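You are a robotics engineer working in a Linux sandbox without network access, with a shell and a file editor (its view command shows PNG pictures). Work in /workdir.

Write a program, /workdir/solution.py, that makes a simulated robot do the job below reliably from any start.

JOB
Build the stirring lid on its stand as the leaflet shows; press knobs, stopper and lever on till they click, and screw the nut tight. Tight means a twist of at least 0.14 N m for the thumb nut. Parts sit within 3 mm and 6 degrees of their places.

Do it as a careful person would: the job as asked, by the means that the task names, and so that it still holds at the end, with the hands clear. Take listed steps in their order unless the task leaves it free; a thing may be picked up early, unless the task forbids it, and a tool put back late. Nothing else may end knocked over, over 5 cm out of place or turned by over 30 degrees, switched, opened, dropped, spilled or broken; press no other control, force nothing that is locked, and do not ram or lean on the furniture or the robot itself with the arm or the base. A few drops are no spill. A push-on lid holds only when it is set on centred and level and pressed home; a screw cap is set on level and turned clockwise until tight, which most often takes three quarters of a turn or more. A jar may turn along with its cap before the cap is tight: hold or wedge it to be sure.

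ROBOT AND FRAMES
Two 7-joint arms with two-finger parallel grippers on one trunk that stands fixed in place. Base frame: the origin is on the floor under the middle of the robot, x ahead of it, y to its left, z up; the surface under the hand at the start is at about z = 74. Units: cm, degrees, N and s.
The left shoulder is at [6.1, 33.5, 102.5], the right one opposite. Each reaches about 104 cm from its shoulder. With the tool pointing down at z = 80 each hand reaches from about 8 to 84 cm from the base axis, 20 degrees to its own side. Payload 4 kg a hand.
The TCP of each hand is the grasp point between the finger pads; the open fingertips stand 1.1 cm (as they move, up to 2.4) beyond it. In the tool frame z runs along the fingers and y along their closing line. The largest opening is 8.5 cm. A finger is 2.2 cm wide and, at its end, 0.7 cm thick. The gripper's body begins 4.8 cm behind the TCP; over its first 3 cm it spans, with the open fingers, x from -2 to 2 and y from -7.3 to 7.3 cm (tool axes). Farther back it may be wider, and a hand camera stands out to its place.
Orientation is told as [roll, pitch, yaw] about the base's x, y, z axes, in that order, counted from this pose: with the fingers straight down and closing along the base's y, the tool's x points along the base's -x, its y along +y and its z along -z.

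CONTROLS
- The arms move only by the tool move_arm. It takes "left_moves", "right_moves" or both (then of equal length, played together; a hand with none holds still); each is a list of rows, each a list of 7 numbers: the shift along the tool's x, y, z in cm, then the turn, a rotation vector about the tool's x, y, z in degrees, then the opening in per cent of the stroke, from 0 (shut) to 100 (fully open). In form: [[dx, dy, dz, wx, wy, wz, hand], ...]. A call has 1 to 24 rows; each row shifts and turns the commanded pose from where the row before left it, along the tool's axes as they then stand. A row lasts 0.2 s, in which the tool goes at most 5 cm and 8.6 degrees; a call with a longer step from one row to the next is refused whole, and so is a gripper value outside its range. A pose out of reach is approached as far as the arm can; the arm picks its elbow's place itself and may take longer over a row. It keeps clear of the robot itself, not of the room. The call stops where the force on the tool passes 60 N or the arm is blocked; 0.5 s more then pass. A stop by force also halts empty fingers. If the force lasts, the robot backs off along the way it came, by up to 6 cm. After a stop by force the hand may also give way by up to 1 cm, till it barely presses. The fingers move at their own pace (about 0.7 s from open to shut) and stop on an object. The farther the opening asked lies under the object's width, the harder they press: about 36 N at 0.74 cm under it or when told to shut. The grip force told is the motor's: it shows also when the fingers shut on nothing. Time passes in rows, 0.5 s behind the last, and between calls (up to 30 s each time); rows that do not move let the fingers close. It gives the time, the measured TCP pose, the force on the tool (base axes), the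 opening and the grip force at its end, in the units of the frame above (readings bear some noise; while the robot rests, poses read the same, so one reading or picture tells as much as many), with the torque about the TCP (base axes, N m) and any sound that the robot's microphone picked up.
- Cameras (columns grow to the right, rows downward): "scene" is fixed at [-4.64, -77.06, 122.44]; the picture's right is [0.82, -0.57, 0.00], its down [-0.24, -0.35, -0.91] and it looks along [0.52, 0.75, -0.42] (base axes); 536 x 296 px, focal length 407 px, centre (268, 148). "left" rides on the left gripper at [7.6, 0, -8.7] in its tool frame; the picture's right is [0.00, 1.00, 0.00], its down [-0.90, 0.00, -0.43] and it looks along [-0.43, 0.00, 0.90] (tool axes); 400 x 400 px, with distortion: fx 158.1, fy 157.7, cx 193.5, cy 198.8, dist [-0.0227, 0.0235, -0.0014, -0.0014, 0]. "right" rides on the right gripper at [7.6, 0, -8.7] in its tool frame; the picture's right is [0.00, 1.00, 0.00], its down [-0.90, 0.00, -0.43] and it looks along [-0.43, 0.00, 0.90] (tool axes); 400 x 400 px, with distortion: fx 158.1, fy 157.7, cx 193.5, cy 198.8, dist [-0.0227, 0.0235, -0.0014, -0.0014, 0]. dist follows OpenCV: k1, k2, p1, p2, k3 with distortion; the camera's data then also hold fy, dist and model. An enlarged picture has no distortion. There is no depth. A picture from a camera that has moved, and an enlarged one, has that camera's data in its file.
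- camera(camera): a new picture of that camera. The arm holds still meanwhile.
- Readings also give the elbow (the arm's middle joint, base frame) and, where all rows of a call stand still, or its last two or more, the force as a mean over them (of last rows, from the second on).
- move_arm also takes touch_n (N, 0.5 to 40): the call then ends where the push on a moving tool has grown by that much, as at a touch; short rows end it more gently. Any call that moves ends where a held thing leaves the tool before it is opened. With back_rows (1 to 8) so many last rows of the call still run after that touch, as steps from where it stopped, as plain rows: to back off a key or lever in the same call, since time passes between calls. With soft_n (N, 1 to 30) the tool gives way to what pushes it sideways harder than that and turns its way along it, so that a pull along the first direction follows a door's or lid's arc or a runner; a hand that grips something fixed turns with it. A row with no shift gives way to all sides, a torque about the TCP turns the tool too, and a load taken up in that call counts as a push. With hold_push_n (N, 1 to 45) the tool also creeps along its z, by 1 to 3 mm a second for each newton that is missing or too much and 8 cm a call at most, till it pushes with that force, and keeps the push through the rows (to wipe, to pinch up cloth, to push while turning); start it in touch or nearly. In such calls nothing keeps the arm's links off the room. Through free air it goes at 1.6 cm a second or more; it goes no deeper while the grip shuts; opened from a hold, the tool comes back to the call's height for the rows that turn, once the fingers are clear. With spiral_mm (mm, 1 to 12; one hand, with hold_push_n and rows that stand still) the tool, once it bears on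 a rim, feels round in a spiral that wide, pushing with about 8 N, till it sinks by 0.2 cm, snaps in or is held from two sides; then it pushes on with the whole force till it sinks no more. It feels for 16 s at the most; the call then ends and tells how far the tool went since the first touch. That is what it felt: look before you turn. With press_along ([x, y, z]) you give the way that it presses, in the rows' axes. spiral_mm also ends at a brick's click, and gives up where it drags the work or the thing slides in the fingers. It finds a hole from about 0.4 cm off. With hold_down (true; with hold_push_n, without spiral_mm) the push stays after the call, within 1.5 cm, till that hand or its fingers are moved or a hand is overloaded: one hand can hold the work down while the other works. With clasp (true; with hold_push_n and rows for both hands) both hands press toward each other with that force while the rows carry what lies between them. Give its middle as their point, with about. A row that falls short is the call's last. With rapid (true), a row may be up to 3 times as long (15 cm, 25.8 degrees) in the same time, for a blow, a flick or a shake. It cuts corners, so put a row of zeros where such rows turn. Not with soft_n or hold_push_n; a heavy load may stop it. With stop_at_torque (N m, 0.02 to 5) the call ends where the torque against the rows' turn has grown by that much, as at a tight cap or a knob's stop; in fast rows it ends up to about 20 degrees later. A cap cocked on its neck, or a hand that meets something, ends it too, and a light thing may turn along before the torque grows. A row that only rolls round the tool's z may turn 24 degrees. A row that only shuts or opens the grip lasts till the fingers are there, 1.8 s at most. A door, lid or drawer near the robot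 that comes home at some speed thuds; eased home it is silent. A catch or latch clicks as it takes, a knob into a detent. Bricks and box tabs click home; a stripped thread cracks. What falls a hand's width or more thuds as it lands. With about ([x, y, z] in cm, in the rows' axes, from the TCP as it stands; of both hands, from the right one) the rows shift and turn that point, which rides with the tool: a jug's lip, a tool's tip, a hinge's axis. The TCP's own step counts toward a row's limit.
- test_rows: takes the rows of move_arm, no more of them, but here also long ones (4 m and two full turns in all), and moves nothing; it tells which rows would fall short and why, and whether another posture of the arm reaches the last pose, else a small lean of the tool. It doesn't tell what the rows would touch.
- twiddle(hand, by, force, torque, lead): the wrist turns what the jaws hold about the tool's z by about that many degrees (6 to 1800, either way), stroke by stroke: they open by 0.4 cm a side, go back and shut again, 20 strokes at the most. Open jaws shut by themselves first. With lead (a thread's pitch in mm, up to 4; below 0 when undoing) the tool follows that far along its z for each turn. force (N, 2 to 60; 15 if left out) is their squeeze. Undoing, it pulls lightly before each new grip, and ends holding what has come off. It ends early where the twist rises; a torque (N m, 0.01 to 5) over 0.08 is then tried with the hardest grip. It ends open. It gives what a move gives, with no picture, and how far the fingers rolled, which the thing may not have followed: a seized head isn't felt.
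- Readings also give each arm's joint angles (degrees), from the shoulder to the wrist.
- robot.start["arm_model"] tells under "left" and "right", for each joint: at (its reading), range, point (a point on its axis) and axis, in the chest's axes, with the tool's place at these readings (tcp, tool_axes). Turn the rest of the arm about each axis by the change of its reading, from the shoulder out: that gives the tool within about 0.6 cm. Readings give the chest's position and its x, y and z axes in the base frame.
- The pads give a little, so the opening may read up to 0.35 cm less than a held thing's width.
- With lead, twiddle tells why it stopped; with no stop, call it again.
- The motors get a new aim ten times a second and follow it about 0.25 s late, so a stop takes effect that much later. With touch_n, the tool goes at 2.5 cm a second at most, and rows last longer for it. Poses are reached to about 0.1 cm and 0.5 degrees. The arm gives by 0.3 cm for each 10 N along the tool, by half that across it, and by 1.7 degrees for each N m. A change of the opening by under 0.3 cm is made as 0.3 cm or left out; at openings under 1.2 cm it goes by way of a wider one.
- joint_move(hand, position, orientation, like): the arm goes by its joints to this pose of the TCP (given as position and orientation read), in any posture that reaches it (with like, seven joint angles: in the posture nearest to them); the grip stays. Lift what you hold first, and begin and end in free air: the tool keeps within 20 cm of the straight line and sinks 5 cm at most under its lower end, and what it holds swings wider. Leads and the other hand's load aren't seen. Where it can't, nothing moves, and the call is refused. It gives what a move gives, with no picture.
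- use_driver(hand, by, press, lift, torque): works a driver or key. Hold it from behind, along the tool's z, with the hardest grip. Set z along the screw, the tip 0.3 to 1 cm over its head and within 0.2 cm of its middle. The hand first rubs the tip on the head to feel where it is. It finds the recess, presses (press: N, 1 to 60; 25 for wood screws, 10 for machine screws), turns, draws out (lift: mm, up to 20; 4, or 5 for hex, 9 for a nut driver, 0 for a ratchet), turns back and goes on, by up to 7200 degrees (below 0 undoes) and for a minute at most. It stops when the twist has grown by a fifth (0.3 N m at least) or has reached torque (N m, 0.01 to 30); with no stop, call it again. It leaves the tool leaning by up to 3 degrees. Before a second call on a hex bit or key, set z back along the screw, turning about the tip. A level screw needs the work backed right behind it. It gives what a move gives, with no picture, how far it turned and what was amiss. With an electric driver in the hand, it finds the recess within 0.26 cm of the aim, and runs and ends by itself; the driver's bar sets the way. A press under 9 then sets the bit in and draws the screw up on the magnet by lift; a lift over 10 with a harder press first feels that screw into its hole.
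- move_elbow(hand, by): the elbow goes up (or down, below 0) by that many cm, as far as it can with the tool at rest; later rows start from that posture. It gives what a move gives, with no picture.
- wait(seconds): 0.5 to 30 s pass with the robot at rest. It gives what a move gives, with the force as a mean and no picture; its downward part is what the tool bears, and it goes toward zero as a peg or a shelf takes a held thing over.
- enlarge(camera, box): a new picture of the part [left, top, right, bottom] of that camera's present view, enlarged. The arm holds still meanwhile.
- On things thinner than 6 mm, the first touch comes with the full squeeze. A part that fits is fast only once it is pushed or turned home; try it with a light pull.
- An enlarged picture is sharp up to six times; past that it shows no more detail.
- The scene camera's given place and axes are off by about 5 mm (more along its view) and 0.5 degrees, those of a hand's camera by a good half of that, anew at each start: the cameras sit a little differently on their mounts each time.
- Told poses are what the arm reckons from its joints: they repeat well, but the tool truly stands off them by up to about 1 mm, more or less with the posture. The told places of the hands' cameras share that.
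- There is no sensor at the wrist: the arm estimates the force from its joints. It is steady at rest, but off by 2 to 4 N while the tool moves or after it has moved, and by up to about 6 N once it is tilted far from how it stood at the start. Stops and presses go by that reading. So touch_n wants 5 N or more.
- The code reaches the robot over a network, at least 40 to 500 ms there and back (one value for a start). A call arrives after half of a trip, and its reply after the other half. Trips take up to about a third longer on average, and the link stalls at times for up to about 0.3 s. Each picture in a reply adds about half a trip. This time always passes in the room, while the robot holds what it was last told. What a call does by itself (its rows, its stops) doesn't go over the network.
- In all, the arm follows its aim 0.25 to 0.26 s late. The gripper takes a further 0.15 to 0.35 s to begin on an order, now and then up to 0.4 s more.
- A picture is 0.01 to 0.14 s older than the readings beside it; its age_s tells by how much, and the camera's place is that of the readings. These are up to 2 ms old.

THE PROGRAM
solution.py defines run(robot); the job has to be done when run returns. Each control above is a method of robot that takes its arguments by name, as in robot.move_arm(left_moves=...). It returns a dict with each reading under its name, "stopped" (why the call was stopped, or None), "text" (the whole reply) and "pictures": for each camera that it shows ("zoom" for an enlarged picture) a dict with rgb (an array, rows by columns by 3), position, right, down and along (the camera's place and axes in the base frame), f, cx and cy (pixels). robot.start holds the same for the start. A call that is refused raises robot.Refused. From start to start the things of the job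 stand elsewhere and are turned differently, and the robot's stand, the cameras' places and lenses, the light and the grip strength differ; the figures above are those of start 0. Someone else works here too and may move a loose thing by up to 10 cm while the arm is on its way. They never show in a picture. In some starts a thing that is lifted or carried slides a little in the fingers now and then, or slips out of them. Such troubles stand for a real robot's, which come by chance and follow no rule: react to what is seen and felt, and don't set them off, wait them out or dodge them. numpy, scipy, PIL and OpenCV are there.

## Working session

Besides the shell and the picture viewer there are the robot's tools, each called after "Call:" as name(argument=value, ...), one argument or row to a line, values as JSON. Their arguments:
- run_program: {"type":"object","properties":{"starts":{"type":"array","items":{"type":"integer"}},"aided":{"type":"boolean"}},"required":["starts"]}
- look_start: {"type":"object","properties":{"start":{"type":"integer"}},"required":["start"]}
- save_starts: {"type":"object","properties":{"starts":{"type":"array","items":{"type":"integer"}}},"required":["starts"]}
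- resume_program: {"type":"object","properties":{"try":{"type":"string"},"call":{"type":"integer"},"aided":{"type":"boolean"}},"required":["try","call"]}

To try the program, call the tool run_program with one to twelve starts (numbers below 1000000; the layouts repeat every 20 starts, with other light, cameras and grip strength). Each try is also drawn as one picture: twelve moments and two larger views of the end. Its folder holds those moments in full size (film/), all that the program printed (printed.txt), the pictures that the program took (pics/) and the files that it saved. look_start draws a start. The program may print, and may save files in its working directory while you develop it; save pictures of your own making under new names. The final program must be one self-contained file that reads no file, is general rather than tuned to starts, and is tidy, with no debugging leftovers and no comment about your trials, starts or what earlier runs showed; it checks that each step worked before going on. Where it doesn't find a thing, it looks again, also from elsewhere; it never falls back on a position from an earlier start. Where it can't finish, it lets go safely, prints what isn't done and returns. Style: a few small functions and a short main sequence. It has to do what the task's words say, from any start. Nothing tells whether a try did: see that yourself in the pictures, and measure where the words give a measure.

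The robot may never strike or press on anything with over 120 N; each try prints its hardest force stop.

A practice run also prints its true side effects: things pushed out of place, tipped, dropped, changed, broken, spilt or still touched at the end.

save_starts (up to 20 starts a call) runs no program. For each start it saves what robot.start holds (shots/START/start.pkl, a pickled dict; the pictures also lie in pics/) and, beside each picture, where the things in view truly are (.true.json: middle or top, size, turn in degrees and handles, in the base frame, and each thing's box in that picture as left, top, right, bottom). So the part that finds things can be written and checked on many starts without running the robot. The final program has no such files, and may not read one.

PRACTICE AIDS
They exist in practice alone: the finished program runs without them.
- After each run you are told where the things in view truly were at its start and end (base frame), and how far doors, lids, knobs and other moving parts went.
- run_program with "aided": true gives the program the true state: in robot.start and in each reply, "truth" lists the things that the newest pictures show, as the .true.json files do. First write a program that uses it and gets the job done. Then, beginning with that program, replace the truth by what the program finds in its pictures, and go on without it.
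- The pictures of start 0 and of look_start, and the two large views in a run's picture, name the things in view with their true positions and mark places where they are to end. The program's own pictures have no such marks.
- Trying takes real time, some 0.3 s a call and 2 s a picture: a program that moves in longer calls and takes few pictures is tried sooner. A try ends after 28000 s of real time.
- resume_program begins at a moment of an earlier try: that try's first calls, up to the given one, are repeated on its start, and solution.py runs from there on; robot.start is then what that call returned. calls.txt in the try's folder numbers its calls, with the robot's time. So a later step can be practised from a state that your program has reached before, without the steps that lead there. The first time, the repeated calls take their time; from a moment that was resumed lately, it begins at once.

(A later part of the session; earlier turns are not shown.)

View /workdir/runs/048_start45/film.png

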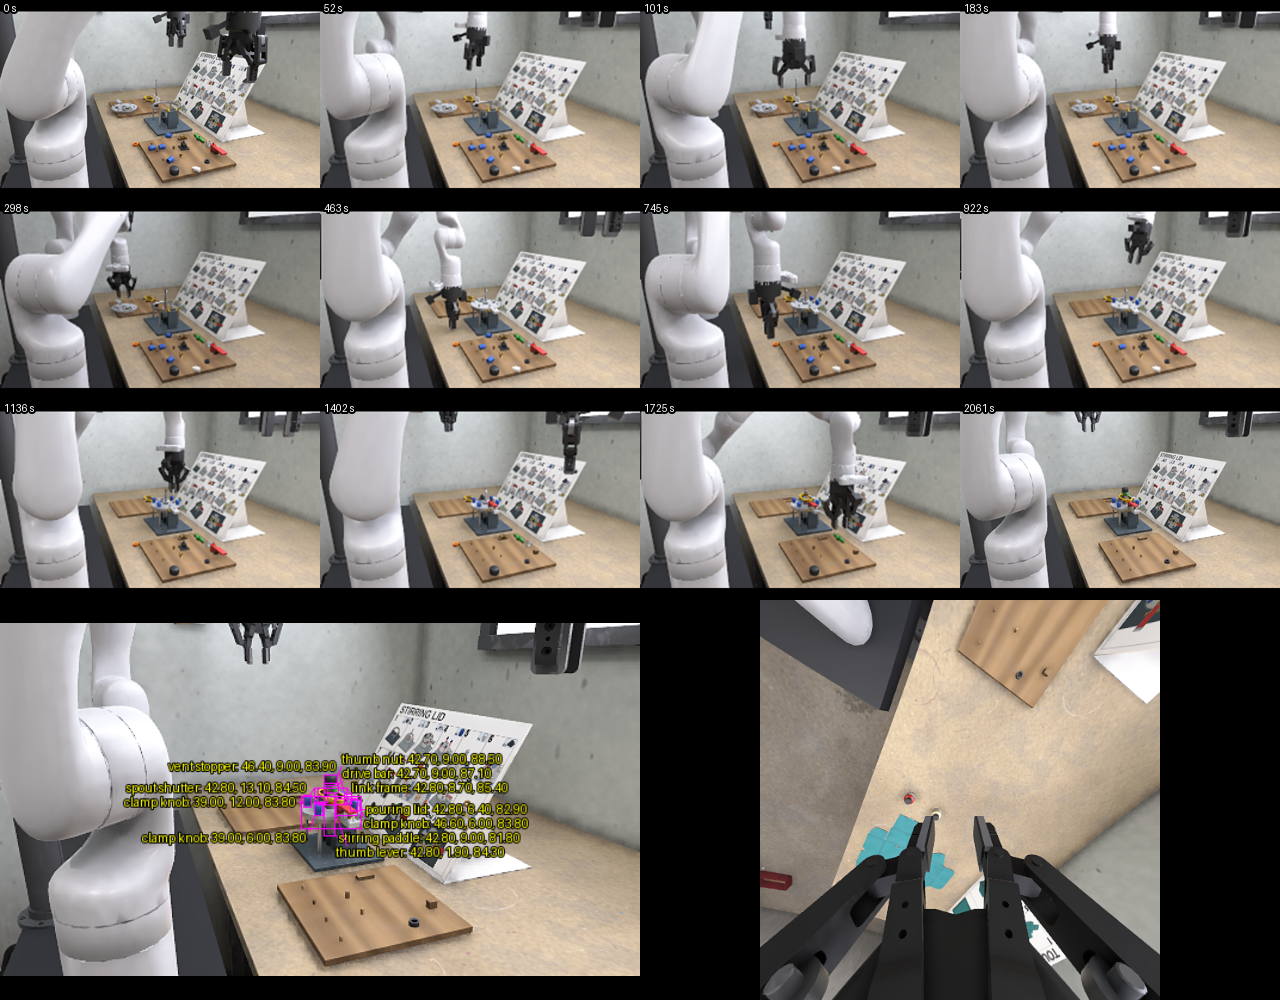

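```bash
cd /workdir && cat src/a_geom.py src/b_shape.py src/c_view.py
```

```text
"""Builds the stirring lid on its stand, step by step as the leaflet shows.

Every part is found in the hand cameras by matching its shape, is stood upright where need be, is
measured again in the fingers, is set in its place by feel, and is looked at once more when let go.
Lengths are in cm, angles in degrees, and poses are 4 x 4 matrices in the base frame.
"""
import collections
import contextlib
import functools
import itertools

import cv2
import numpy as np
from scipy.spatial.transform import Rotation

X, Y, Z = np.eye(3)
IDENTITY = np.eye(4)


class Trouble(Exception):
    """A step did not work as it should."""


class Refusal(Trouble):
    """The robot would not do what it was asked."""


# ------------------------------------------------------------------------------------------ poses

def shift(x=0.0, y=0.0, z=0.0):
    return placed(IDENTITY, (x, y, z))


def turn(axis, degrees=1.0):
    pose = IDENTITY.copy()
    pose[:3, :3] = cv2.Rodrigues(np.radians(degrees) * np.asarray(axis, float))[0]
    return pose


def frame(x, y, z, origin):
    pose = np.eye(4)
    pose[:3] = np.column_stack([x, y, z, origin])
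    return pose


def inverse(pose):
    back = pose.T.copy()
    back[:3, 3], back[3, :3] = -pose[:3, 3] @ pose[:3, :3], 0
    return back


def apply(pose, points):
    return np.asarray(points, float) @ pose[:3, :3].T + pose[:3, 3]


def placed(pose, origin):
    """The same orientation at another place."""
    pose = pose.copy()
    pose[:3, 3] = origin
    return pose


def about(point, rotation):
    """The motion that turns things about a point."""
    return shift(*point) @ rotation @ shift(*-point)


def unit(vector):
    return vector / np.maximum(np.linalg.norm(vector, axis=-1, keepdims=True), 1e-12)


def angle(a, b):
    return np.degrees(np.arccos(np.clip(unit(a) @ unit(b), -1, 1)))


def swing(a, b):
    """The least turn that takes direction a to direction b."""
    axis = np.cross(a, b)
    if np.linalg.norm(axis) < 1e-9:
        axis = np.cross(a, [0.3, 0.5, 0.8])
    return turn(unit(axis), angle(a, b))


def difference(a, b):
    """Shift and rotation vector from pose a to pose b, in the axes of a."""
    step = inverse(a) @ b
    return np.r_[step[:3, 3], Rotation.from_matrix(step[:3, :3]).as_rotvec(degrees=True)]


def stepped(pose, step):
    return pose @ placed(turn(step[3:]), step[:3])


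def distance(a, b):
    return np.linalg.norm(a[:3, 3] - b[:3, 3])


def heading(vector):
    return np.degrees(np.arctan2(vector[1], vector[0]))


def wrapped(degrees, period=360.0):
    return (degrees + period / 2) % period - period / 2


# ----------------------------------------------------------------------------------------- shapes

class Piece:
    """A convex solid of one colour, lofted through counter-clockwise rings from the bottom up."""

    def __init__(self, colour, rings):
        self.colour, self.rings = colour, np.asarray(rings, float)
        self.corners = self.rings.reshape(-1, 3)
        around, upward = np.roll(self.rings, -1, axis=1) - self.rings, np.diff(self.rings, axis=0)
        sides = unit(np.cross(around[:-1] + around[1:], upward))
        cap = np.broadcast_to(unit(np.cross(around[0, 0], around[0, 1])), sides[:1].shape)
        faces = np.concatenate([-cap, sides, cap])
        normals = np.vstack([-cap[0, :1], sides.reshape(-1, 3), cap[0, :1]])
        anchors = np.vstack([self.rings[0, :1], self.rings[:-1].reshape(-1, 3), self.rings[-1, :1]])
        self.planes = np.column_stack([normals, (normals * anchors).sum(axis=1)])
        level = np.concatenate([self.rings, around, faces[:-1], faces[1:]], axis=2)
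        rising = np.concatenate([self.rings[:-1], upward, np.roll(sides, 1, axis=1), sides], axis=2)
        self.edges = np.concatenate([level, rising]).reshape(-1, 4, 3)

    def holds(self, points, margin=0.0):
        return (points @ self.planes[:, :3].T < self.planes[:, 3] + margin).all(axis=-1)

    def moved(self, pose):
        return Piece(self.colour, apply(pose, self.rings))


def lathe(colour, *profile, at=(0, 0), sides=32):
    """A solid of revolution through (radius, height) pairs."""
    around = np.linspace(0, 2 * np.pi, sides, endpoint=False)
    return Piece(colour, [np.column_stack([at[0] + radius * np.cos(around), at[1] + radius * np.sin(around),
                                           np.full(sides, height)]) for radius, height in profile])


def rod(colour, radius, bottom, top, at=(0, 0), sides=32):
    return lathe(colour, (radius, bottom), (radius, top), at=at, sides=sides)


def prism(colour, outline, bottom, top):
    return Piece(colour, [[(*corner, height) for corner in outline] for height in (bottom, top)])


def block(colour, xs, ys, zs, bevel=0.0):
    (left, right), (near, far), (bottom, top) = sorted(xs), sorted(ys), zs
    levels = [(bevel, bottom), *([(0, bottom + bevel), (0, top - bevel)] if bevel else []), (bevel, top)]
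    return Piece(colour, [[(left + cut, near + cut, z), (right - cut, near + cut, z),
                           (right - cut, far - cut, z), (left + cut, far - cut, z)] for cut, z in levels])


def beam(colour, start, end, width, bottom, top):
    start, end = np.array(start, float), np.array(end, float)
    across = unit(end - start)[::-1] * [-1, 1] * width / 2
    return prism(colour, [start - across, end - across, end + across, start + across], bottom, top)


def hoop(colour, inner, outer, bottom, top, sides=24):
    rays = [np.array([np.cos(a), np.sin(a)]) for a in np.linspace(0, 2 * np.pi, sides + 1)]
    return [prism(colour, [inner * a, outer * a, outer * b, inner * b], bottom, top) for a, b in zip(rays, rays[1:])]


class Shape:
    """A rigid thing made of convex pieces, with points spread along the edges of the coloured ones.

    The first piece is the plainest patch of colour; `patch` leads from the middle to it. `creases` says whether
    edges within one colour show, and `sheen` how squarely a shiny face must be seen to show its own colour.
    """

    def __init__(self, pieces, spacing=0.15, creases=True, sheen=0.0):
        self.pieces, self.creases, self.sheen = pieces, creases, sheen
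        self.corners = np.vstack([piece.corners for piece in pieces])
        self.middle = (self.corners.min(axis=0) + self.corners.max(axis=0)) / 2
        self.patch = pieces[0].corners.mean(axis=0) - self.middle
        self.radius = np.linalg.norm(self.corners - self.middle, axis=1).max()
        self.planes = np.vstack([piece.planes for piece in pieces])
        self.first_plane = np.cumsum([0] + [len(piece.planes) for piece in pieces[:-1]])
        self.first_corner = np.cumsum([0] + [len(piece.corners) for piece in pieces[:-1]])
        self.colours = np.array([piece.colour for piece in pieces])
        edges = np.vstack([piece.edges for piece in pieces])
        counts = np.maximum(np.round(np.linalg.norm(edges[:, 1], axis=1) / spacing), 1).astype(int)
        colours = np.repeat(np.repeat(self.colours, [len(piece.edges) for piece in pieces]), counts)
        along = np.concatenate([(np.arange(count) + 0.5) / count for count in counts])
        edges = np.repeat(edges, counts, axis=0)
        self.skin = edges[:, 0] + along[:, None] * edges[:, 1]
        self.points, self.point_colours, edges = (values[colours != ""] for values in (self.skin, colours, edges))
        self.tangents, self.faces = unit(edges[:, 1]), edges[:, 2:]
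        self.sharp = (self.faces[:, 0] * self.faces[:, 1]).sum(axis=1) < 0.6

    def entries(self, eye, points):
        """How far toward each point a ray from the eye enters each piece (1 is at the point)."""
        rate = (points - eye) @ self.planes[:, :3].T
        with np.errstate(divide="ignore", invalid="ignore"):
            cross = (self.planes[:, 3] - self.planes[:, :3] @ eye) / rate
        enter = np.maximum.reduceat(np.where(rate < 0, cross, 0), self.first_plane, axis=1)
        leave = np.minimum.reduceat(np.where(rate >= 0, cross, np.inf), self.first_plane, axis=1)
        return np.where(leave > enter, enter, np.inf)

    def outline(self, eye):
        """The edge points seen from the eye, the way out across each, and whether it bounds or creases a colour."""
        sight = unit(self.points - eye)
        facing = -(self.faces * sight[:, None]).sum(axis=2)
        shown = facing > self.sheen * self.sharp[:, None]
        index = np.flatnonzero((shown[:, 0] != shown[:, 1]) | (shown[:, 0] & self.sharp & (facing.min(axis=1) > 0.1)))
        facing, shown, faces = facing[index], shown[index], self.faces[index]
        folded = facing.min(axis=1) > 0
        outward = unit(np.cross(sight[index], self.tangents[index]))
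        averted = faces[np.arange(len(index)), facing.argmin(axis=1)]
        outward[(outward * averted).sum(axis=1) < 0] *= -1
        entries = self.entries(eye, self.points[index] + 0.04 * np.where(folded[:, None], faces.sum(axis=1), outward))
        gap = (entries.min(axis=1) - 1) * np.linalg.norm(self.points[index] - eye, axis=1)
        on_itself = np.isfinite(gap) & ~folded & (self.colours[entries.argmin(axis=1)] == self.point_colours[index])
        bounds, creases = ~shown.all(axis=1) & ~on_itself, (folded | on_itself) & self.creases
        clear = (gap > 0.25 * ~folded) & (bounds | creases)
        return index[clear], outward[clear], bounds[clear], creases[clear]


def foot(shape, pose):
    """The point under a thing's middle that is as low as its lowest corner."""
    return np.r_[apply(pose, shape.middle)[:2], apply(pose, shape.corners)[:, 2].min()]


def fingertip(width):
    """How far the fingertips stand beyond the TCP at an opening."""
    return np.sqrt(5.715 ** 2 - (width / 2 - 0.55) ** 2) - 3.266


@functools.cache
def fingers(width):
    """The fingers in the tool frame: two pads with rounded ends, each with a wider part behind it."""
    arc = np.radians(np.arange(0, 91, 18))
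    corner = np.column_stack([0.6 + 0.5 * np.cos(arc), 0.5 * np.sin(arc) - 0.5])
    pad = prism("dark", [(1.1, -3.75), *corner, *corner[::-1] * [-1, 1], (-1.1, -3.75)], -0.65, 0)
    back = Piece("", [block("", (-1.1, 1.1), (-5.0, -0.9), (-1.4, 0)).rings[0],
                      block("", (-0.75, 0.75), (-5.0, -0.3), (-0.65, 0)).rings[0]])
    sides = [turn(Z, yaw) @ shift(0, width / 2, fingertip(width)) @ turn(X, 90) for yaw in (0, 180)]
    return Shape([piece.moved(side) for side in sides for piece in (pad, back)], 0.1, creases=False)

# ----------------------------------------------------------------------------------------- seeing

def ramp(value, none, full):
    return np.clip((value - none) / (full - none), 0, 1)


def disc(size):
    return cv2.getStructuringElement(cv2.MORPH_ELLIPSE, (size, size))


def tint(name, red, blue, light, glare):
    """How much pixels look like a colour, from log(red / green), log(blue / green), relative brightness and glare."""
    warmth = red - blue
    if name == "blue":
        return ramp(-warmth, 0.35, 0.7)
    if name == "green":
        return ramp(-red, 0.1, 0.35) * ramp(-blue, 0.0, 0.2)
    if name == "red":
        return ramp(red + blue, 0.15, 0.5) * ramp(red, 0.3, 0.55)
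    if name == "orange":
        return ramp(warmth, 0.65, 0.9) * ramp(red + blue / 3, 0.0, 0.1) * ramp(-blue - red / 2, 0.0, 0.15)
    if name in ("yellow", "brass", "gold coil"):
        return np.maximum(ramp(-blue - 1.6 * red, 0.05, 0.25) * ramp(red, -0.15, -0.05), glare * (name == "brass"))
    if name == "wood":
        return ramp(warmth, 0.35, 0.6)
    if name in ("white", "steel", "steel coil"):
        return ramp(abs(warmth) - 0.1 * (name == "steel"), 0.3, 0.1) * ramp(light, -1.0, 0.1)
    if name == "slate":
        return ramp(warmth, 0.1, -0.1) * ramp(light, 0.5, 0.2)
    return ramp(warmth, 0.3, 0.05) * ramp(light, 0.1, -0.3)


class View:
    """A picture with the place of its camera."""

    def __init__(self, picture, arm):
        self.rgb = picture["rgb"]
        self.smooth = cv2.GaussianBlur(self.rgb.astype(np.float32), (0, 0), 0.8)
        self.arm, self.told_tool, self.width = arm, arm.told, arm.width
        self.told = frame(picture["right"], picture["down"], picture["along"], picture["position"])
        self.focal = picture["f"]
        self.centre = np.array([picture["cx"], picture["cy"]])
        self.tints = {}

    @property
    def camera(self):
        return self.told @ self.arm.mount

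    @property
    def tool(self):
        return self.told_tool @ self.arm.skew

    def project(self, points):
        seen = apply(inverse(self.camera), points)
        return self.centre + self.focal * seen[..., :2] / np.maximum(seen[..., 2:], 1e-3)

    def scale(self, point):
        """Pixels to a cm at a point."""
        return self.focal / max(apply(inverse(self.camera), point)[2], 1.0)

    def ray(self, pixel):
        return self.camera[:3, :3] @ unit(np.r_[pixel - self.centre, self.focal])

    def shows(self, points, blockers=(), through_fingers=False):
        """Which points are in the picture, hidden neither by the fingers nor by the blockers."""
        pixels = self.project(points)
        shown = ((pixels > 4) & (pixels < np.array(self.rgb.shape[1::-1]) - 5)).all(axis=-1)
        eye = self.camera[:3, 3]
        rays = unit(points - eye)
        for shape, pose in [*blockers] + [(fingers(self.width), self.tool)] * (not through_fingers):
            near = shown & (np.linalg.norm(np.cross(rays, apply(pose, shape.middle) - eye), axis=1) < shape.radius)
            if near.any():
                back = inverse(pose)
                shown[near] = shape.entries(apply(back, eye), apply(back, points[near])).min(axis=1) > 0.998
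        return shown

    def likeness(self, colour):
        """A map of how much each pixel looks like a colour; the last few maps are kept."""
        if colour not in self.tints:
            self.tints = dict(list(self.tints.items())[-2:])
            red, green, blue = cv2.split(cv2.log(self.smooth * np.float32(self.arm.balance) + 6))
            light = (red + green + blue) / 3
            found = tint(colour, red - green, blue - green, light - np.median(light[::4, ::4]),
                         ramp(self.smooth[..., 1], 235, 250))
            if colour.endswith("coil"):
                found = cv2.morphologyEx(found, cv2.MORPH_CLOSE, disc(2 * int(self.focal / 120) + 3))
            self.tints[colour] = cv2.GaussianBlur(found, (0, 0), 0.8)
        return self.tints[colour]


def sample(image, pixels):
    return cv2.remap(image, pixels.astype(np.float32), None, cv2.INTER_LINEAR, borderMode=cv2.BORDER_REPLICATE)


def shades(view, points):
    """The logarithm of the brightness at a grid of points."""
    return np.log(sample(view.smooth, view.project(points)).sum(axis=2) + 10)


def drawn_outline(shape, pose, view, blockers):
    """The outline as a picture should show it: edge points, pixels, outward normals, and which bound or crease."""
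    index, outward, bounds, creases = shape.outline(apply(inverse(pose), view.camera[:3, 3]))
    keep = view.shows(apply(pose, shape.points[index]), blockers, shape is fingers(view.width))
    index, outward = index[keep], outward[keep]
    pixels, ahead, beside = (view.project(apply(pose, shape.points[index] + 0.01 * way))
                             for way in (0, shape.tangents[index], outward))
    normals = unit(ahead - pixels)[:, ::-1] * [1, -1]
    normals *= np.sign(((beside - pixels) * normals).sum(axis=1))[:, None]
    return index, pixels, normals, bounds[keep], creases[keep]


def edge_profiles(view, colours, across, normals, bounds, creases):
    """Along lines of pixels across an outline: how steeply the picture changes, and how well the colours fit."""
    like = np.zeros(across.shape[:2])
    for colour in set(colours):
        like[colours == colour] = sample(view.likeness(colour), across[colours == colour])
    beside = 1.2 * normals[:, None, ::-1] * [1, -1]
    profile = sum(sample(view.smooth, across + side * beside) for side in (-1, 0, 1)) / 3
    slope = np.linalg.norm(profile[:, 4:-2] - profile[:, 2:-4], axis=2)
    if colours[0].endswith("coil"):
        slope = 60 * np.clip(like[:, 2:-4] - like[:, 4:-2], 0, None)
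    drop = np.clip(like[:, :-6] + like[:, 1:-5] - like[:, 5:-1] - like[:, 6:], 0, None) / 2
    return slope, drop * bounds[:, None] + 0.45 * np.sqrt(like[:, :-6] * like[:, 6:]) * creases[:, None]


def find_edges(shape, pose, view, reach, blockers=()):
    """Looks across the outline for the picture's edges: model points, pixels, normals and strengths."""
    index, pixels, normals, bounds, creases = drawn_outline(shape, pose, view, blockers)
    if not len(index):
        return np.zeros((0, 3)), pixels, pixels, np.zeros(0)
    reach = max(reach * view.scale(apply(pose, shape.points[index].mean(axis=0))), 2.5)
    steps = np.arange(-int(reach) - 4, int(reach) + 5)
    across = pixels[:, None] + steps[:, None] * normals[:, None]
    slope, drop = edge_profiles(view, shape.point_colours[index], across, normals, bounds, creases)
    score = np.sqrt(slope) * drop * np.exp(-0.5 * (steps[3:-3] / reach) ** 2)
    peaks = (slope[:, 1:-1] >= slope[:, :-2]) & (slope[:, 1:-1] > slope[:, 2:])
    rows, best = np.arange(len(index)), (score[:, 1:-1] * peaks).argmax(axis=1) + 1
    before, peak, after = (slope[rows, best + side] for side in (-1, 0, 1))
    offset = steps[3:-3][best] + np.clip(0.5 * (before - after) / np.minimum(before - 2 * peak + after, -1e-6), -1, 1)
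    strength = ramp(drop[rows, best], 0.05, 0.4) * ramp(peak, 2, 8) * peaks[rows, best - 1]
    return shape.points[index], pixels + offset[:, None] * normals, normals, strength


def settle(misses, weights, tolerances, step, spread):
    """Robust least squares: the step that brings the misses to nothing, held near zero within the spread."""
    for _ in range(4):
        now = misses(step)
        slopes = np.column_stack([(misses(step + 0.01 * way) - now) / 0.01 for way in np.eye(len(step))])
        trust = weights / (1 + (now / tolerances) ** 2) ** 2
        normal = slopes.T @ (trust[:, None] * slopes) + np.diag(spread ** -2.0)
        step = step - np.linalg.solve(normal, slopes.T @ (trust * now) + step / spread ** 2)
    return step


def adjust(sightings, place, spread, reach, blockers=(), step=None):
    """Finds the step for which place(step) lays each (shape, view) on the edges seen, and the share that agrees."""
    step = np.zeros(len(spread)) if step is None else step
    scales = [view.scale(apply(pose, shape.middle)) for (shape, view), pose in zip(sightings, place(step))]

    def misses(step):
        return np.concatenate([((view.project(apply(pose, points)) - pixels) * normals).sum(axis=1)
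                               for (_, view), pose, (points, pixels, normals, _) in zip(sightings, place(step), edges)])

    for span in (reach, reach * 0.6, reach * 0.35, 0.1, 0.06):
        edges = [find_edges(shape, pose, view, span, blockers) for (shape, view), pose in zip(sightings, place(step))]
        counts = [len(edge[3]) for edge in edges]
        if sum(counts) < 8:
            return step, 0.0
        strength = np.concatenate([edge[3] for edge in edges])
        tolerances = np.maximum(0.6 * span * np.repeat(scales, counts), 1.0)
        weights = strength * 60 / np.maximum(np.repeat(counts, counts), 40)
        step = settle(misses, weights, tolerances, step, np.array(spread))
    return step, float(np.mean(strength * (abs(misses(step)) < 1.5 * tolerances)))


# How far a fit may move a thing: along x, y and z, and about them.
FREE = (1.0, 1.0, 1.0, 15.0, 15.0, 15.0)
LEVEL = (1.0, 1.0, 1.0, 0.01, 0.01, 15.0)
SLIDING = (1.0, 1.0, 0.001, 0.01, 0.01, 15.0)


def fit(shape, pose, views, spread=FREE, pivot=None, reach=0.4, blockers=()):
    """Moves a shape, within a spread in a pivot's axes, onto the pictures; gives the pose and the share that agrees."""
    pivot = shift(*apply(pose, shape.middle)) if pivot is None else pivot
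    local = inverse(pivot) @ pose

    def place(step):
        """The arm's own errors let each picture stand off a little by itself."""
        pose = stepped(pivot, step[:6]) @ local
        return [shift(*view.told[:3, :2] @ own) @ pose for view, own in zip(views, step[6:].reshape(-1, 2))]

    play = [0.05 if len(views) > 1 else 0.001] * 2 * len(views)
    step, share = adjust([(shape, view) for view in views], place, [*spread, *play], reach, blockers)
    return stepped(pivot, step[:6]) @ local, share


def refit(shape, pose, views, spread, pivot=None, blockers=()):
    """Fits a shape close to where it should be, unless a place farther off agrees clearly better."""
    near, far = (fit(shape, pose, views, spread, pivot, reach, blockers) for reach in (0.12, 0.4))
    return far if far[1] > near[1] + 0.15 else near


def stencil(shape, pose, eye, density, half):
    """Weights that add up how a colour fills a shape's silhouette, less how it fills the rim round it."""
    middle, rays = apply(pose, shape.middle), apply(pose, shape.corners) - eye
    shadow = (eye + rays * (middle[2] - eye[2]) / rays[:, 2:] - middle)[:, :2]
    corners = (16 * (half + density * shadow)).astype(np.int32)
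    mask = np.zeros((2 * half + 1,) * 2, np.uint8)
    for piece, pixels in zip(shape.pieces, np.split(corners, shape.first_corner[1:])):
        if piece.colour == shape.colours[0]:
            cv2.fillConvexPoly(mask, cv2.convexHull(pixels), 1, cv2.LINE_8, 4)
    band = cv2.dilate(mask, disc(2 * max(int(0.3 * density), 2) + 1)) - mask
    return (mask / max(mask.sum(), 1) - band / max(band.sum(), 1)).astype(np.float32)


def match(shape, turns, middle, views, slack):
    """Slides a shape's silhouettes over the pictures, laid flat at its height; gives scored poses, best first."""
    span = 1.3 * shape.radius + 0.5
    density = min(40 / span, 16)
    half, room = int(span * density), int(slack * density)
    ticks = np.arange(-half - room, half + room + 1) / density
    ground = middle + np.stack(np.meshgrid(ticks, ticks, 0), axis=-1)[:, :, 0]
    flat = [(view.camera[:3, 3], sample(view.likeness(shape.colours[0]), view.project(ground))) for view in views]
    found = []
    for pose in turns:
        pose = placed(pose, middle - pose[:3, :3] @ shape.middle)
        normal, pull, total = 0.001 * np.eye(3), 0.001 * middle, 0.0
        for eye, like in flat:
            scores = cv2.matchTemplate(like, stencil(shape, pose, eye, density, half), cv2.TM_CCORR)
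            _, score, _, spot = cv2.minMaxLoc(scores)
            ray = unit(ground[spot[1] + half, spot[0] + half] - eye)
            across = np.eye(3) - np.outer(ray, ray)
            normal, pull, total = normal + across, pull + across @ eye, total + score
        found.append((total / len(views), shift(*(np.linalg.solve(normal, pull) - middle)) @ pose))
    return sorted(found, key=lambda pair: -pair[0])
```

```bash
cd /workdir && cat src/d_arm.py src/f_find.py src/g_move.py
```

```text
# ------------------------------------------------------------------------------------------- arms

STROKE = 8.5
DOWN = np.diag([-1.0, 1.0, -1.0, 1.0])
CAMERA = frame(Y, [-0.9026, 0, -0.4304], [-0.4304, 0, 0.9026], [7.6, 0, -8.7])


class Kinematics:
    """Postures of a seven-joint arm, from the robot's own model of it."""

    def __init__(self, model, chest, outward):
        self.points = np.array(model["point"]) + chest
        self.axes = np.array(model["axis"])
        self.at = np.array(model["at"])
        self.range = np.array(model["range"])
        self.tool = frame(*model["tool_axes"], np.array(model["tcp"]) + chest)
        self.outward = outward
        straight = self.links(np.zeros(7))
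        axes = np.array([link[:3, :3] @ axis for link, axis in zip(straight, self.axes)])
        self.signs = np.sign(np.where(np.arange(7) % 2, axes[:, 1], axes[:, 2]))
        self.straight_tool = (straight[-1] @ self.tool)[:3, :3]
        self.shoulder = np.r_[self.points[0, :2], self.points[1, 2]]
        ends = [self.shoulder, self.points[3], self.points[5], self.tool[:3, 3]]
        self.lengths = np.linalg.norm(np.diff(ends, axis=0), axis=1)

    def links(self, joints):
        turns = map(turn, unit(self.axes), joints - self.at)
        return list(itertools.accumulate(map(about, self.points, turns), np.matmul))

    def pose(self, joints):
        return self.links(joints)[-1] @ self.tool

    def follow(self, joints, tool):
        """The posture that an arm comes to when it goes from some joint angles straight to a pose."""
        for _ in range(4):
            now = self.pose(joints)
            rates = np.column_stack([difference(now, self.pose(joints + way)) for way in np.eye(7)])
            joints = joints + np.linalg.lstsq(rates, difference(now, tool), rcond=0.01)[0]
        return joints

    def postures(self, tool):
        """The elbow-up postures that reach a pose, and how awkward each is."""
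        upper, fore, hand = self.lengths
        wrist = tool[:3, 3] - hand * tool[:3, 2]
        span = np.linalg.norm(wrist - self.shoulder)
        crowded = np.linalg.norm(wrist - [self.shoulder * [1, -1, 1], [-3, 0, 112]], axis=1).min() < 15
        if crowded or not (1.0 + abs(upper - fore) < span < upper + fore - 1.5 and -25 < wrist[1] * self.outward < 52):
            return np.zeros((0, 7)), np.zeros(0)
        along = unit(wrist - self.shoulder)
        side = unit(np.cross(Z, along))
        share = (span ** 2 + upper ** 2 - fore ** 2) / (2 * span)
        swivel = np.arange(-30.0, 51.0, 5.0)
        out = (np.outer(np.cos(np.radians(swivel)), np.cross(along, side))
               + np.outer(np.sin(np.radians(swivel)), side * self.outward))
        elbow = share * along + np.sqrt(upper ** 2 - share ** 2) * out
        z = unit(elbow)
        y = unit(np.cross(z, span * along - elbow))
        arm = np.stack([np.cross(y, z), y, z], axis=2)
        bend = angle(elbow[0], span * along - elbow[0])
        hand = (arm @ turn(Y, bend)[:3, :3]).transpose(0, 2, 1) @ tool[:3, :3] @ self.straight_tool.T
        joints = self.signs * np.column_stack([euler_zyz(arm), np.full(len(z), bend), euler_zyz(hand)])
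        room = np.minimum(joints - self.range[:, 0], self.range[:, 1] - joints)
        room = np.column_stack([room + [0, 0, 0, 3, 0, 0, 0], abs(joints[:, 5]) - 8])
        cost = (np.clip(1 - room / 25, 0, None) ** 2).sum(axis=1) * 3 + ((swivel - 5) / 40) ** 2
        sideways = (self.shoulder + elbow)[:, 1] * self.outward
        good = (room.min(axis=1) > 7) & (sideways < 50) & (sideways > -8)
        return joints[good], cost[good]


def euler_zyz(turns):
    return np.degrees(np.column_stack([np.arctan2(turns[:, 1, 2], turns[:, 0, 2]),
                                       np.arccos(np.clip(turns[:, 2, 2], -1, 1)),
                                       np.arctan2(turns[:, 2, 1], -turns[:, 2, 0])]))


class Arm:
    """One arm with its gripper and its camera.

    `mount`, `skew` and `balance` correct the camera's told place, the hand's told axes and the colours.
    `held` is the thing in the fingers and `hold` its pose in the tool frame; `shunned` are poses that did not work.
    """

    def __init__(self, robot, side, readings):
        self.robot, self.side, self.readings = robot, side, readings
        self.outward = 1 if side == "left" else -1
        self.kinematics = Kinematics(robot.start["arm_model"][side], robot.start["chest position"], self.outward)
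        self.opening = STROKE
        self.mount, self.skew, self.balance = IDENTITY, IDENTITY, np.ones(3)
        self.held, self.hold, self.gripped = None, None, 0.0
        self.clicks, self.shunned = 0, []

    def reading(self, name):
        return np.array(self.readings[f"{self.side}_{name}"])

    @property
    def told(self):
        tool = np.eye(4)
        tool[:3, :3] = Rotation.from_euler("xyz", self.reading("orientation"), degrees=True).as_matrix()
        return placed(tool @ DOWN, self.reading("position"))

    @property
    def pose(self):
        return self.told @ self.skew

    @property
    def width(self):
        return float(self.reading("gripper_width"))

    def call(self, name, **arguments):
        """Uses one of the robot's controls, and takes note of the readings, of clicks and of a slip."""
        try:
            reply = getattr(self.robot, name)(**arguments)
        except self.robot.Refused as refusal:
            raise Refusal(f"the robot refused a move: {refusal}") from None
        self.readings.update(reply)
        self.clicks += "snap" in reply["text"]
        if self.held and "left the tool" in (reply["stopped"] or ""):
            raise Trouble(f"the {self.held.kind.name} slipped in the fingers")
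        return reply

    def lost_hold(self):
        return self.width < self.gripped - 0.5 or self.reading("grasp_force") < 0.5

    def release(self):
        """Notes that the part in the fingers stays where it now is."""
        if self.held:
            self.held.pose, self.held = self.pose @ self.hold, None

    def rows(self, steps, **options):
        """Plays steps of the tool; gives the last reply."""
        rows = [[*map(float, step), 100 * self.opening / STROKE] for step in steps]
        for first in range(0, len(rows), 24):
            reply = self.call("move_arm", **{f"{self.side}_moves": rows[first:first + 24]}, **options)
            if reply["stopped"]:
                break
        return reply

    def move(self, *goals, pace=4.0, **options):
        """Goes in straight lines, at most `pace` cm a row, and comes to rest at each goal."""
        steps, now = [], self.told
        for goal in goals:
            start, whole = now, difference(now, goal @ inverse(self.skew))
            count = int(max(np.linalg.norm(whole[:3]) / pace, np.linalg.norm(whole[3:]) / 8.0)) + 1
            for done in range(1, count + 1):
                after = stepped(start, whole * done / count)
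                steps.append(difference(now, after))
                now = after
            steps.append(np.zeros(6))
        return self.rows(steps, **options)

    def grip(self, opening):
        self.opening = float(np.clip(opening, 0, STROKE))
        return self.rows([np.zeros(6)])

    def posture(self, tool):
        """The best posture for a pose and its cost, or None if the pose is out of reach or shunned."""
        joints, cost = self.kinematics.postures(tool)
        failed = any(distance(tool, pose) < 4 and abs(tool - pose)[:3, :3].max() < 0.3 for pose in self.shunned)
        if failed or not len(joints):
            return None
        cost = cost + (((joints - self.reading("joint angles")) / 200) ** 2).sum(axis=1)
        return joints[cost.argmin()], cost.min()

    def swing_to(self, tool, joints):
        angles = Rotation.from_matrix((tool @ DOWN)[:3, :3]).as_euler("xyz", degrees=True)
        return self.call("joint_move", hand=self.side, position=tool[:3, 3].tolist(),
                         orientation=angles.tolist(), like=joints.tolist())

    def look(self, point, radius):
        """An enlarged picture of what lies within the radius of a point."""
        seen = apply(inverse(self.told @ CAMERA @ self.mount), point)
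        slope = seen[:2] / seen[2]
        half = np.clip(158 * radius / seen[2] * np.sqrt(1 + slope @ slope), 33, 199)
        middle = np.clip([193.5, 198.8] + 158 * slope, half, 400 - half)
        return View(self.picture(*(middle - half), *(middle + half)), self)

    def panorama(self):
        """One sharp picture of all that lies ahead of the fingers, put together from enlarged ones."""
        whole, focal, centre = np.zeros((800, 1160, 3), np.uint8), 495.0, np.array([580.0, 600.0])
        for left, top in itertools.product((0, 128, 256), (0, 128)):
            tile = self.picture(left, top, left + 136, top + 136)
            zoom = focal / tile["f"]
            onto = np.column_stack([zoom * np.eye(2), centre - zoom * np.array([tile["cx"], tile["cy"]])])
            cv2.warpAffine(tile["rgb"], onto, whole.shape[1::-1], whole, borderMode=cv2.BORDER_TRANSPARENT)
        return View({**tile, "rgb": whole, "f": focal, "cx": centre[0], "cy": centre[1]}, self)

    def picture(self, *box):
        return self.call("enlarge", camera=self.side, box=[int(round(edge)) for edge in box])["pictures"]["zoom"]


# ---------------------------------------------------------------------------------- telling things

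CROSS = 0.5 * np.array([0 * X, X, -X, Y, -Y])


def candidates(kind, views, level, blockers=()):
    """Places where the pictures show a patch of a kind's colour and about its size."""
    colour = kind.shape.colours[0]
    own = np.vstack([piece.corners for piece in kind.shape.pieces if piece.colour == colour])
    radius = np.sort(np.ptp(own, axis=0))[1] / 2
    found = []
    for view in views:
        eye = view.camera[:3, 3]
        shrink = min(4 * (eye[2] - level) / (radius * view.focal), 1.0)
        like = cv2.resize(view.likeness(colour), None, fx=shrink, fy=shrink, interpolation=cv2.INTER_AREA)
        blob = cv2.GaussianBlur(like, (0, 0), 2.5) - cv2.GaussianBlur(like, (0, 0), 6.0)
        for row, column in np.argwhere((blob == cv2.dilate(blob, np.ones((7, 7)))) & (blob > 0.06)):
            ray = view.ray((np.array([column, row]) + 0.5) / shrink - 0.5)
            point = eye + ray * (level - eye[2]) / ray[2]
            if ray[2] < -0.4 and view.shows(point + CROSS, blockers).sum() > 3:
                found.append((blob[row, column], point))
    places = []
    for _, point in sorted(found, key=lambda pair: -pair[0]):
        if all(np.linalg.norm(point - other) > max(radius, 1.0) for other in places):
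            places.append(point)
    return places


def attitudes(kind, tilt):
    """A tilt turned to every heading that makes a difference."""
    if kind.round and abs(tilt[2, 2]) > 0.99:
        return [tilt]
    return [turn(Z, yaw) @ tilt for yaw in range(0, 360, 15 if kind.shape.radius < 4 else 6)]


def hole_shows(kind, pose, views, blockers):
    """Evidence that the end which the pose takes for the underside has the hole; the other end is evenly lit."""
    rings = [radius * turn(Z, yaw)[:3, 0] for radius in (0.18, 0.31, 0.4, 0.47) for yaw in range(0, 360, 20)]
    evidence = 0.0
    for view, (sign, end) in itertools.product(views, ((1, pose), (-1, pose @ kind.flip))):
        points = apply(end, np.multiply(rings, kind.shape.corners[:, 0].max()))
        if angle(view.camera[:3, 3] - end[:3, 3], -end[:3, 2]) < 57 and view.shows(points, blockers).all():
            evidence += sign * np.clip(shades(view, points[None]).std() - 0.23, -0.15, 0.15)
    return evidence


def seated(kind, pose, views, relief, blockers):
    """Fits a thing without changing its tilt, set down on the top that it is nearest to."""
    pose, _ = fit(kind.shape, pose, views, LEVEL, reach=0.5, blockers=blockers)
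    corners = apply(pose, kind.shape.corners)
    lowest = corners[:, 2].min()
    drops = relief.height(corners[corners[:, 2] < lowest + 0.05], Relief.EXACT) - lowest
    drop = drops[abs(drops).argmin()]
    if abs(drop) > 0.35:
        return pose, fit(kind.shape, pose, views, LEVEL, reach=0.2, blockers=blockers)[1] - 0.15
    return fit(kind.shape, shift(z=drop) @ pose, views, SLIDING, reach=0.2, blockers=blockers)


def distinct(ranks, count):
    """The best few of some scored poses that are turned well away from one another."""
    chosen = []
    for score, pose in ranks:
        if len(chosen) < count and all(np.linalg.norm(difference(pose, other)[3:]) > 40 for _, other in chosen):
            chosen.append((score, pose))
    return chosen


def stripes(views, point):
    """How much fine texture the pictures show at a point, which tells a steel coil from a white stopper."""
    ticks = np.arange(-0.42, 0.43, 0.06)
    grid = np.stack(np.meshgrid(ticks, ticks, 0), axis=-1)[:, :, 0]
    patches = [shades(view, point + grid @ view.camera[:3, :3].T) for view in views]
    return np.mean([np.std(patch - cv2.GaussianBlur(patch, (0, 0), 2)) for patch in patches])


def shaft_shows(pose, views):
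    """How well the pictures show a streak where a paddle that lies would have its shaft; an upright one is a mirror."""
    along, across = apply(pose, np.outer(np.arange(7.5, 12.5, 0.25), Z)), unit(np.cross(pose[:3, 2], Z))
    points = along + np.arange(-0.7, 0.71, 0.1)[:, None, None] * across
    streak = np.mean([np.ptp(np.median(shades(view, points), axis=1)) for view in views])
    return 1.0 if pose[2, 2] > 0.7 else ramp(streak, 0.3, 0.8)


def recognise(kind, middle, views, relief, blockers):
    """The likeliest pose of a thing of this kind near a point, and how well it explains the pictures."""
    ranked = [match(kind.shape, attitudes(kind, tilt), middle, views,
                    slack=max(1.5, 2.5 * np.linalg.norm(tilt[:2, :3] @ kind.shape.patch)))
              for tilt in kind.rests + kind.leans]
    best = max(ranks[0][0] for ranks in ranked)
    if best < 0.3 * kind.contrast:
        return ranked[0][0][1], 0.0
    tried = []
    for number, ranks in enumerate(ranked):
        for score, pose in distinct(ranks, 1 if kind.round else 4):
            if score < 0.85 * best:
                continue
            if number < len(kind.rests):
                tried.append(seated(kind, pose, views, relief, blockers))
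            pose, share = fit(kind.shape, pose, views, blockers=blockers)
            tried.append((pose, share - 0.12))
    if kind is PADDLE:
        ends_swapped = max(tried, key=lambda pair: pair[1])[0] @ shift(z=7.55) @ turn(Y, 180)
        pose, share = fit(kind.shape, ends_swapped, views, blockers=blockers)
        tried = [(pose, share * shaft_shows(pose, views)) for pose, share in [*tried, (pose, share - 0.12)]]
    tried = [(pose, share * (foot(kind.shape, pose)[2] > relief.table - 1.0)) for pose, share in tried]
    pose, share = max(tried, key=lambda pair: pair[1])
    if kind in (STOPPER, LONG_SPRING):
        share *= ramp(stripes(views, apply(pose, kind.shape.middle)), 0.18 if kind is STOPPER else 0.05, 0.11)
    return pose, share * ramp(best / kind.contrast, 0.2, 0.6)


# ------------------------------------------------------------------------------------ moving about

TOOL_TURNS = np.array([turn(Z, yaw) @ turn(Y, pitch) @ DOWN
                       for yaw in range(0, 360, 15) for pitch in (0, -15, 15, -30, 30)])
# Ways out of a pose: how far the hand rises, and what share of its lean it gives up as it draws away from the trunk.
EXITS = [*itertools.product((0, 1.5, 3, 5, 8, 11, 15, 20, 26), [0]), *itertools.product((3, 8), (0.4, 0.8))]


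class Bench:
    """The two arms, and what is known of the things on the table."""

    def __init__(self, robot):
        readings = dict(robot.start)
        self.arms = [Arm(robot, side, readings) for side in ("left", "right")]
        self.table, self.unseen = 74.0, 15.0
        self.things, self.reliefs = [], {}

    def seat_pose(self, seat):
        return self.one(seat.base).pose @ seat.pose

    def all(self, kind):
        return [thing for thing in self.things if thing.kind is kind]

    def one(self, kind):
        return self.all(kind)[0]

    def around(self, *without):
        return [thing for thing in self.things if thing.pose is not None and thing not in without]

    def loose(self):
        return [thing for thing in self.around() if thing.kind not in FIXTURES and not thing.fitted]

    def blockers(self, *without):
        held = [(arm.held.shape, arm.pose @ arm.hold) for arm in self.arms if arm.held and arm.held not in without]
        return [(thing.shape, thing.pose) for thing in self.around(*without)] + held

    def relief(self, *without):
        """The heights of all but some things; until the parts are known, room is kept for the tallest."""
        things = self.around(*without)
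        key = (self.table + self.unseen, *[thing.pose.tobytes() for thing in things])
        if key not in self.reliefs:
            self.reliefs = {key: Relief(things, key[0])}
        return self.reliefs[key]

    def headroom(self, arm, tools):
        """How far the hand and its load stay over everything, at each of some poses."""
        points = [*hand_points(round(arm.width, 1))]
        if arm.held:
            points.append(apply(arm.hold, arm.held.shape.corners[::3]))
        return self.relief().gaps(np.asarray(tools), np.vstack(points), Relief.LOOSE)


def raised(pose, height):
    return shift(z=height) @ pose


def park(bench, arm):
    """Brings a hand high up on its own side; tells if it is there."""
    home = shift(38, 46 * arm.outward, bench.table + 38)
    for _ in range(3):
        if distance(arm.pose, home) > 3:
            poses = [home @ turn(Z, yaw) @ DOWN for yaw in range(0, 360, 20)]
            go(bench, arm, min(filter(arm.posture, poses), key=lambda pose: arm.posture(pose)[1]))
    return distance(arm.pose, home) <= 3


def gets_to(bench, arm, goal):
    """Brings a hand to a pose, with the other one out of the way; tells if it got there."""
    if not park(bench, bench.arms[arm is bench.arms[0]]):
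        return False
    if go(bench, arm, goal) or (park(bench, arm) and go(bench, arm, goal)):
        return True
    arm.shunned.append(goal)
    return False


def travel(bench, arm, goal):
    if not gets_to(bench, arm, goal):
        raise Trouble("the hand does not get to a pose")


def exits(bench, arm, pose):
    """Yields the poses over a pose that a hand can reach and in which it is clear of everything, each with its cost."""
    lean = difference(pose, about(pose[:3, 3], swing(pose[:3, 2], -Z)) @ pose)
    for lift, share in EXITS:
        way = [shift(5 * share * done, 0, lift * done) @ stepped(pose, share * done * lean)
               for done in np.linspace(0, 1, 8 if share else 2)]
        room = bench.headroom(arm, way)
        if room[-1] > 1.2 and room.min() >= min(room[0], 1.0) and (not lift or arm.posture(way[-1])):
            yield lift + 60 * share + 20 * sum(not arm.posture(between) for between in way[1:-1]), way[-1]


def go(bench, arm, goal, straight=False):
    """Rises as far as the way needs, crosses over, and comes straight down on the goal; tells if it got there."""
    final = arm.posture(goal)
    if final is None:
        return False
    cross = cross_straight if straight or abs(final[0] - arm.reading("joint angles")).max() < 35 else cross_by_joints
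    ways = itertools.product(exits(bench, arm, arm.pose), exits(bench, arm, goal))
    for (_, up), (_, over) in sorted(ways, key=lambda way: way[0][0] + way[1][0]):
        if cross(bench, arm, up, over, goal):
            miss = difference(arm.pose, goal)
            return np.linalg.norm(miss[:3]) < 0.5 and np.linalg.norm(miss[3:]) < 3
    return False


def cross_straight(bench, arm, up, over, goal):
    """Goes up, over and down to a goal in straight lines; tells whether that way was clear."""
    way = difference(up, over)
    if bench.headroom(arm, [stepped(up, way * share) for share in np.linspace(0, 1, 30)]).min() < 1.0:
        return False
    arm.move(*[corner for corner, end in ((up, arm.pose), (over, goal)) if distance(corner, end) > 0.2], goal)
    return True


def cross_by_joints(bench, arm, up, over, goal):
    """Goes up, swings over by the joints in short stages, and comes down; tells whether that way was clear."""
    first, last = arm.kinematics.follow(arm.reading("joint angles"), up), arm.posture(over)[0]
    room = bench.headroom(arm, [arm.kinematics.pose(joints) for joints in np.linspace(first, last, 40)])
    if room.min() < 1.0 or room[8:-8].min() < 2.0:
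        return False
    if distance(arm.pose, up) > 0.2:
        arm.move(up)
    first = arm.reading("joint angles")
    stages = int((abs(last - first) / [45, 45, 45, 45, 45, 45, 110]).max()) + 1
    try:
        for joints in np.linspace(first, last, stages + 1)[1:-1]:
            arm.swing_to(arm.kinematics.pose(joints), joints)
        arm.swing_to(over, last)
        arm.move(goal)
    except Refusal:
        go(bench, arm, goal, straight=True)
    return True


def viewpoint(bench, arm, target, direction, span, yaw=None):
    """The handiest clear pose in which the camera looks at a target from a direction, or None."""
    direction = unit(np.array(direction, float))
    sights = -direction @ TOOL_TURNS[:, :3, :3]
    ahead, aside = np.degrees([np.arctan2(-sights[:, 0], sights[:, 2]), np.arcsin(sights[:, 1])])
    options = []
    for tool in TOOL_TURNS[(ahead > -10) & (ahead < 27) & (abs(aside) < 35)]:
        turning = difference(arm.pose, tool)[3:] if yaw is None else wrapped(heading(-tool[:3, 0]) - yaw)
        for extra in (0, 3, 6, 10):
            pose = placed(tool, target + (span + extra) * direction - tool[:3, :3] @ CAMERA[:3, 3])
            options.append((np.linalg.norm(turning) / 50 + angle(tool[:3, 2], -Z) / 25 + extra / 3, pose))
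    best = np.inf, None
    for cost, pose in sorted(options, key=lambda option: option[0]):
        posture = cost < best[0] and bench.headroom(arm, [pose])[0] > 1.5 and arm.posture(pose)
        if posture and cost + posture[1] < best[0]:
            best = cost + posture[1], pose
    return best[1]


def look_from(bench, arm, target, radius, directions, span):
    """Pictures of a target from those of the directions that the hand can take."""
    views = []
    for direction in directions:
        pose = viewpoint(bench, arm, target, direction, span)
        if pose is not None and gets_to(bench, arm, pose):
            views.append(arm.look(target, radius))
    return views
```

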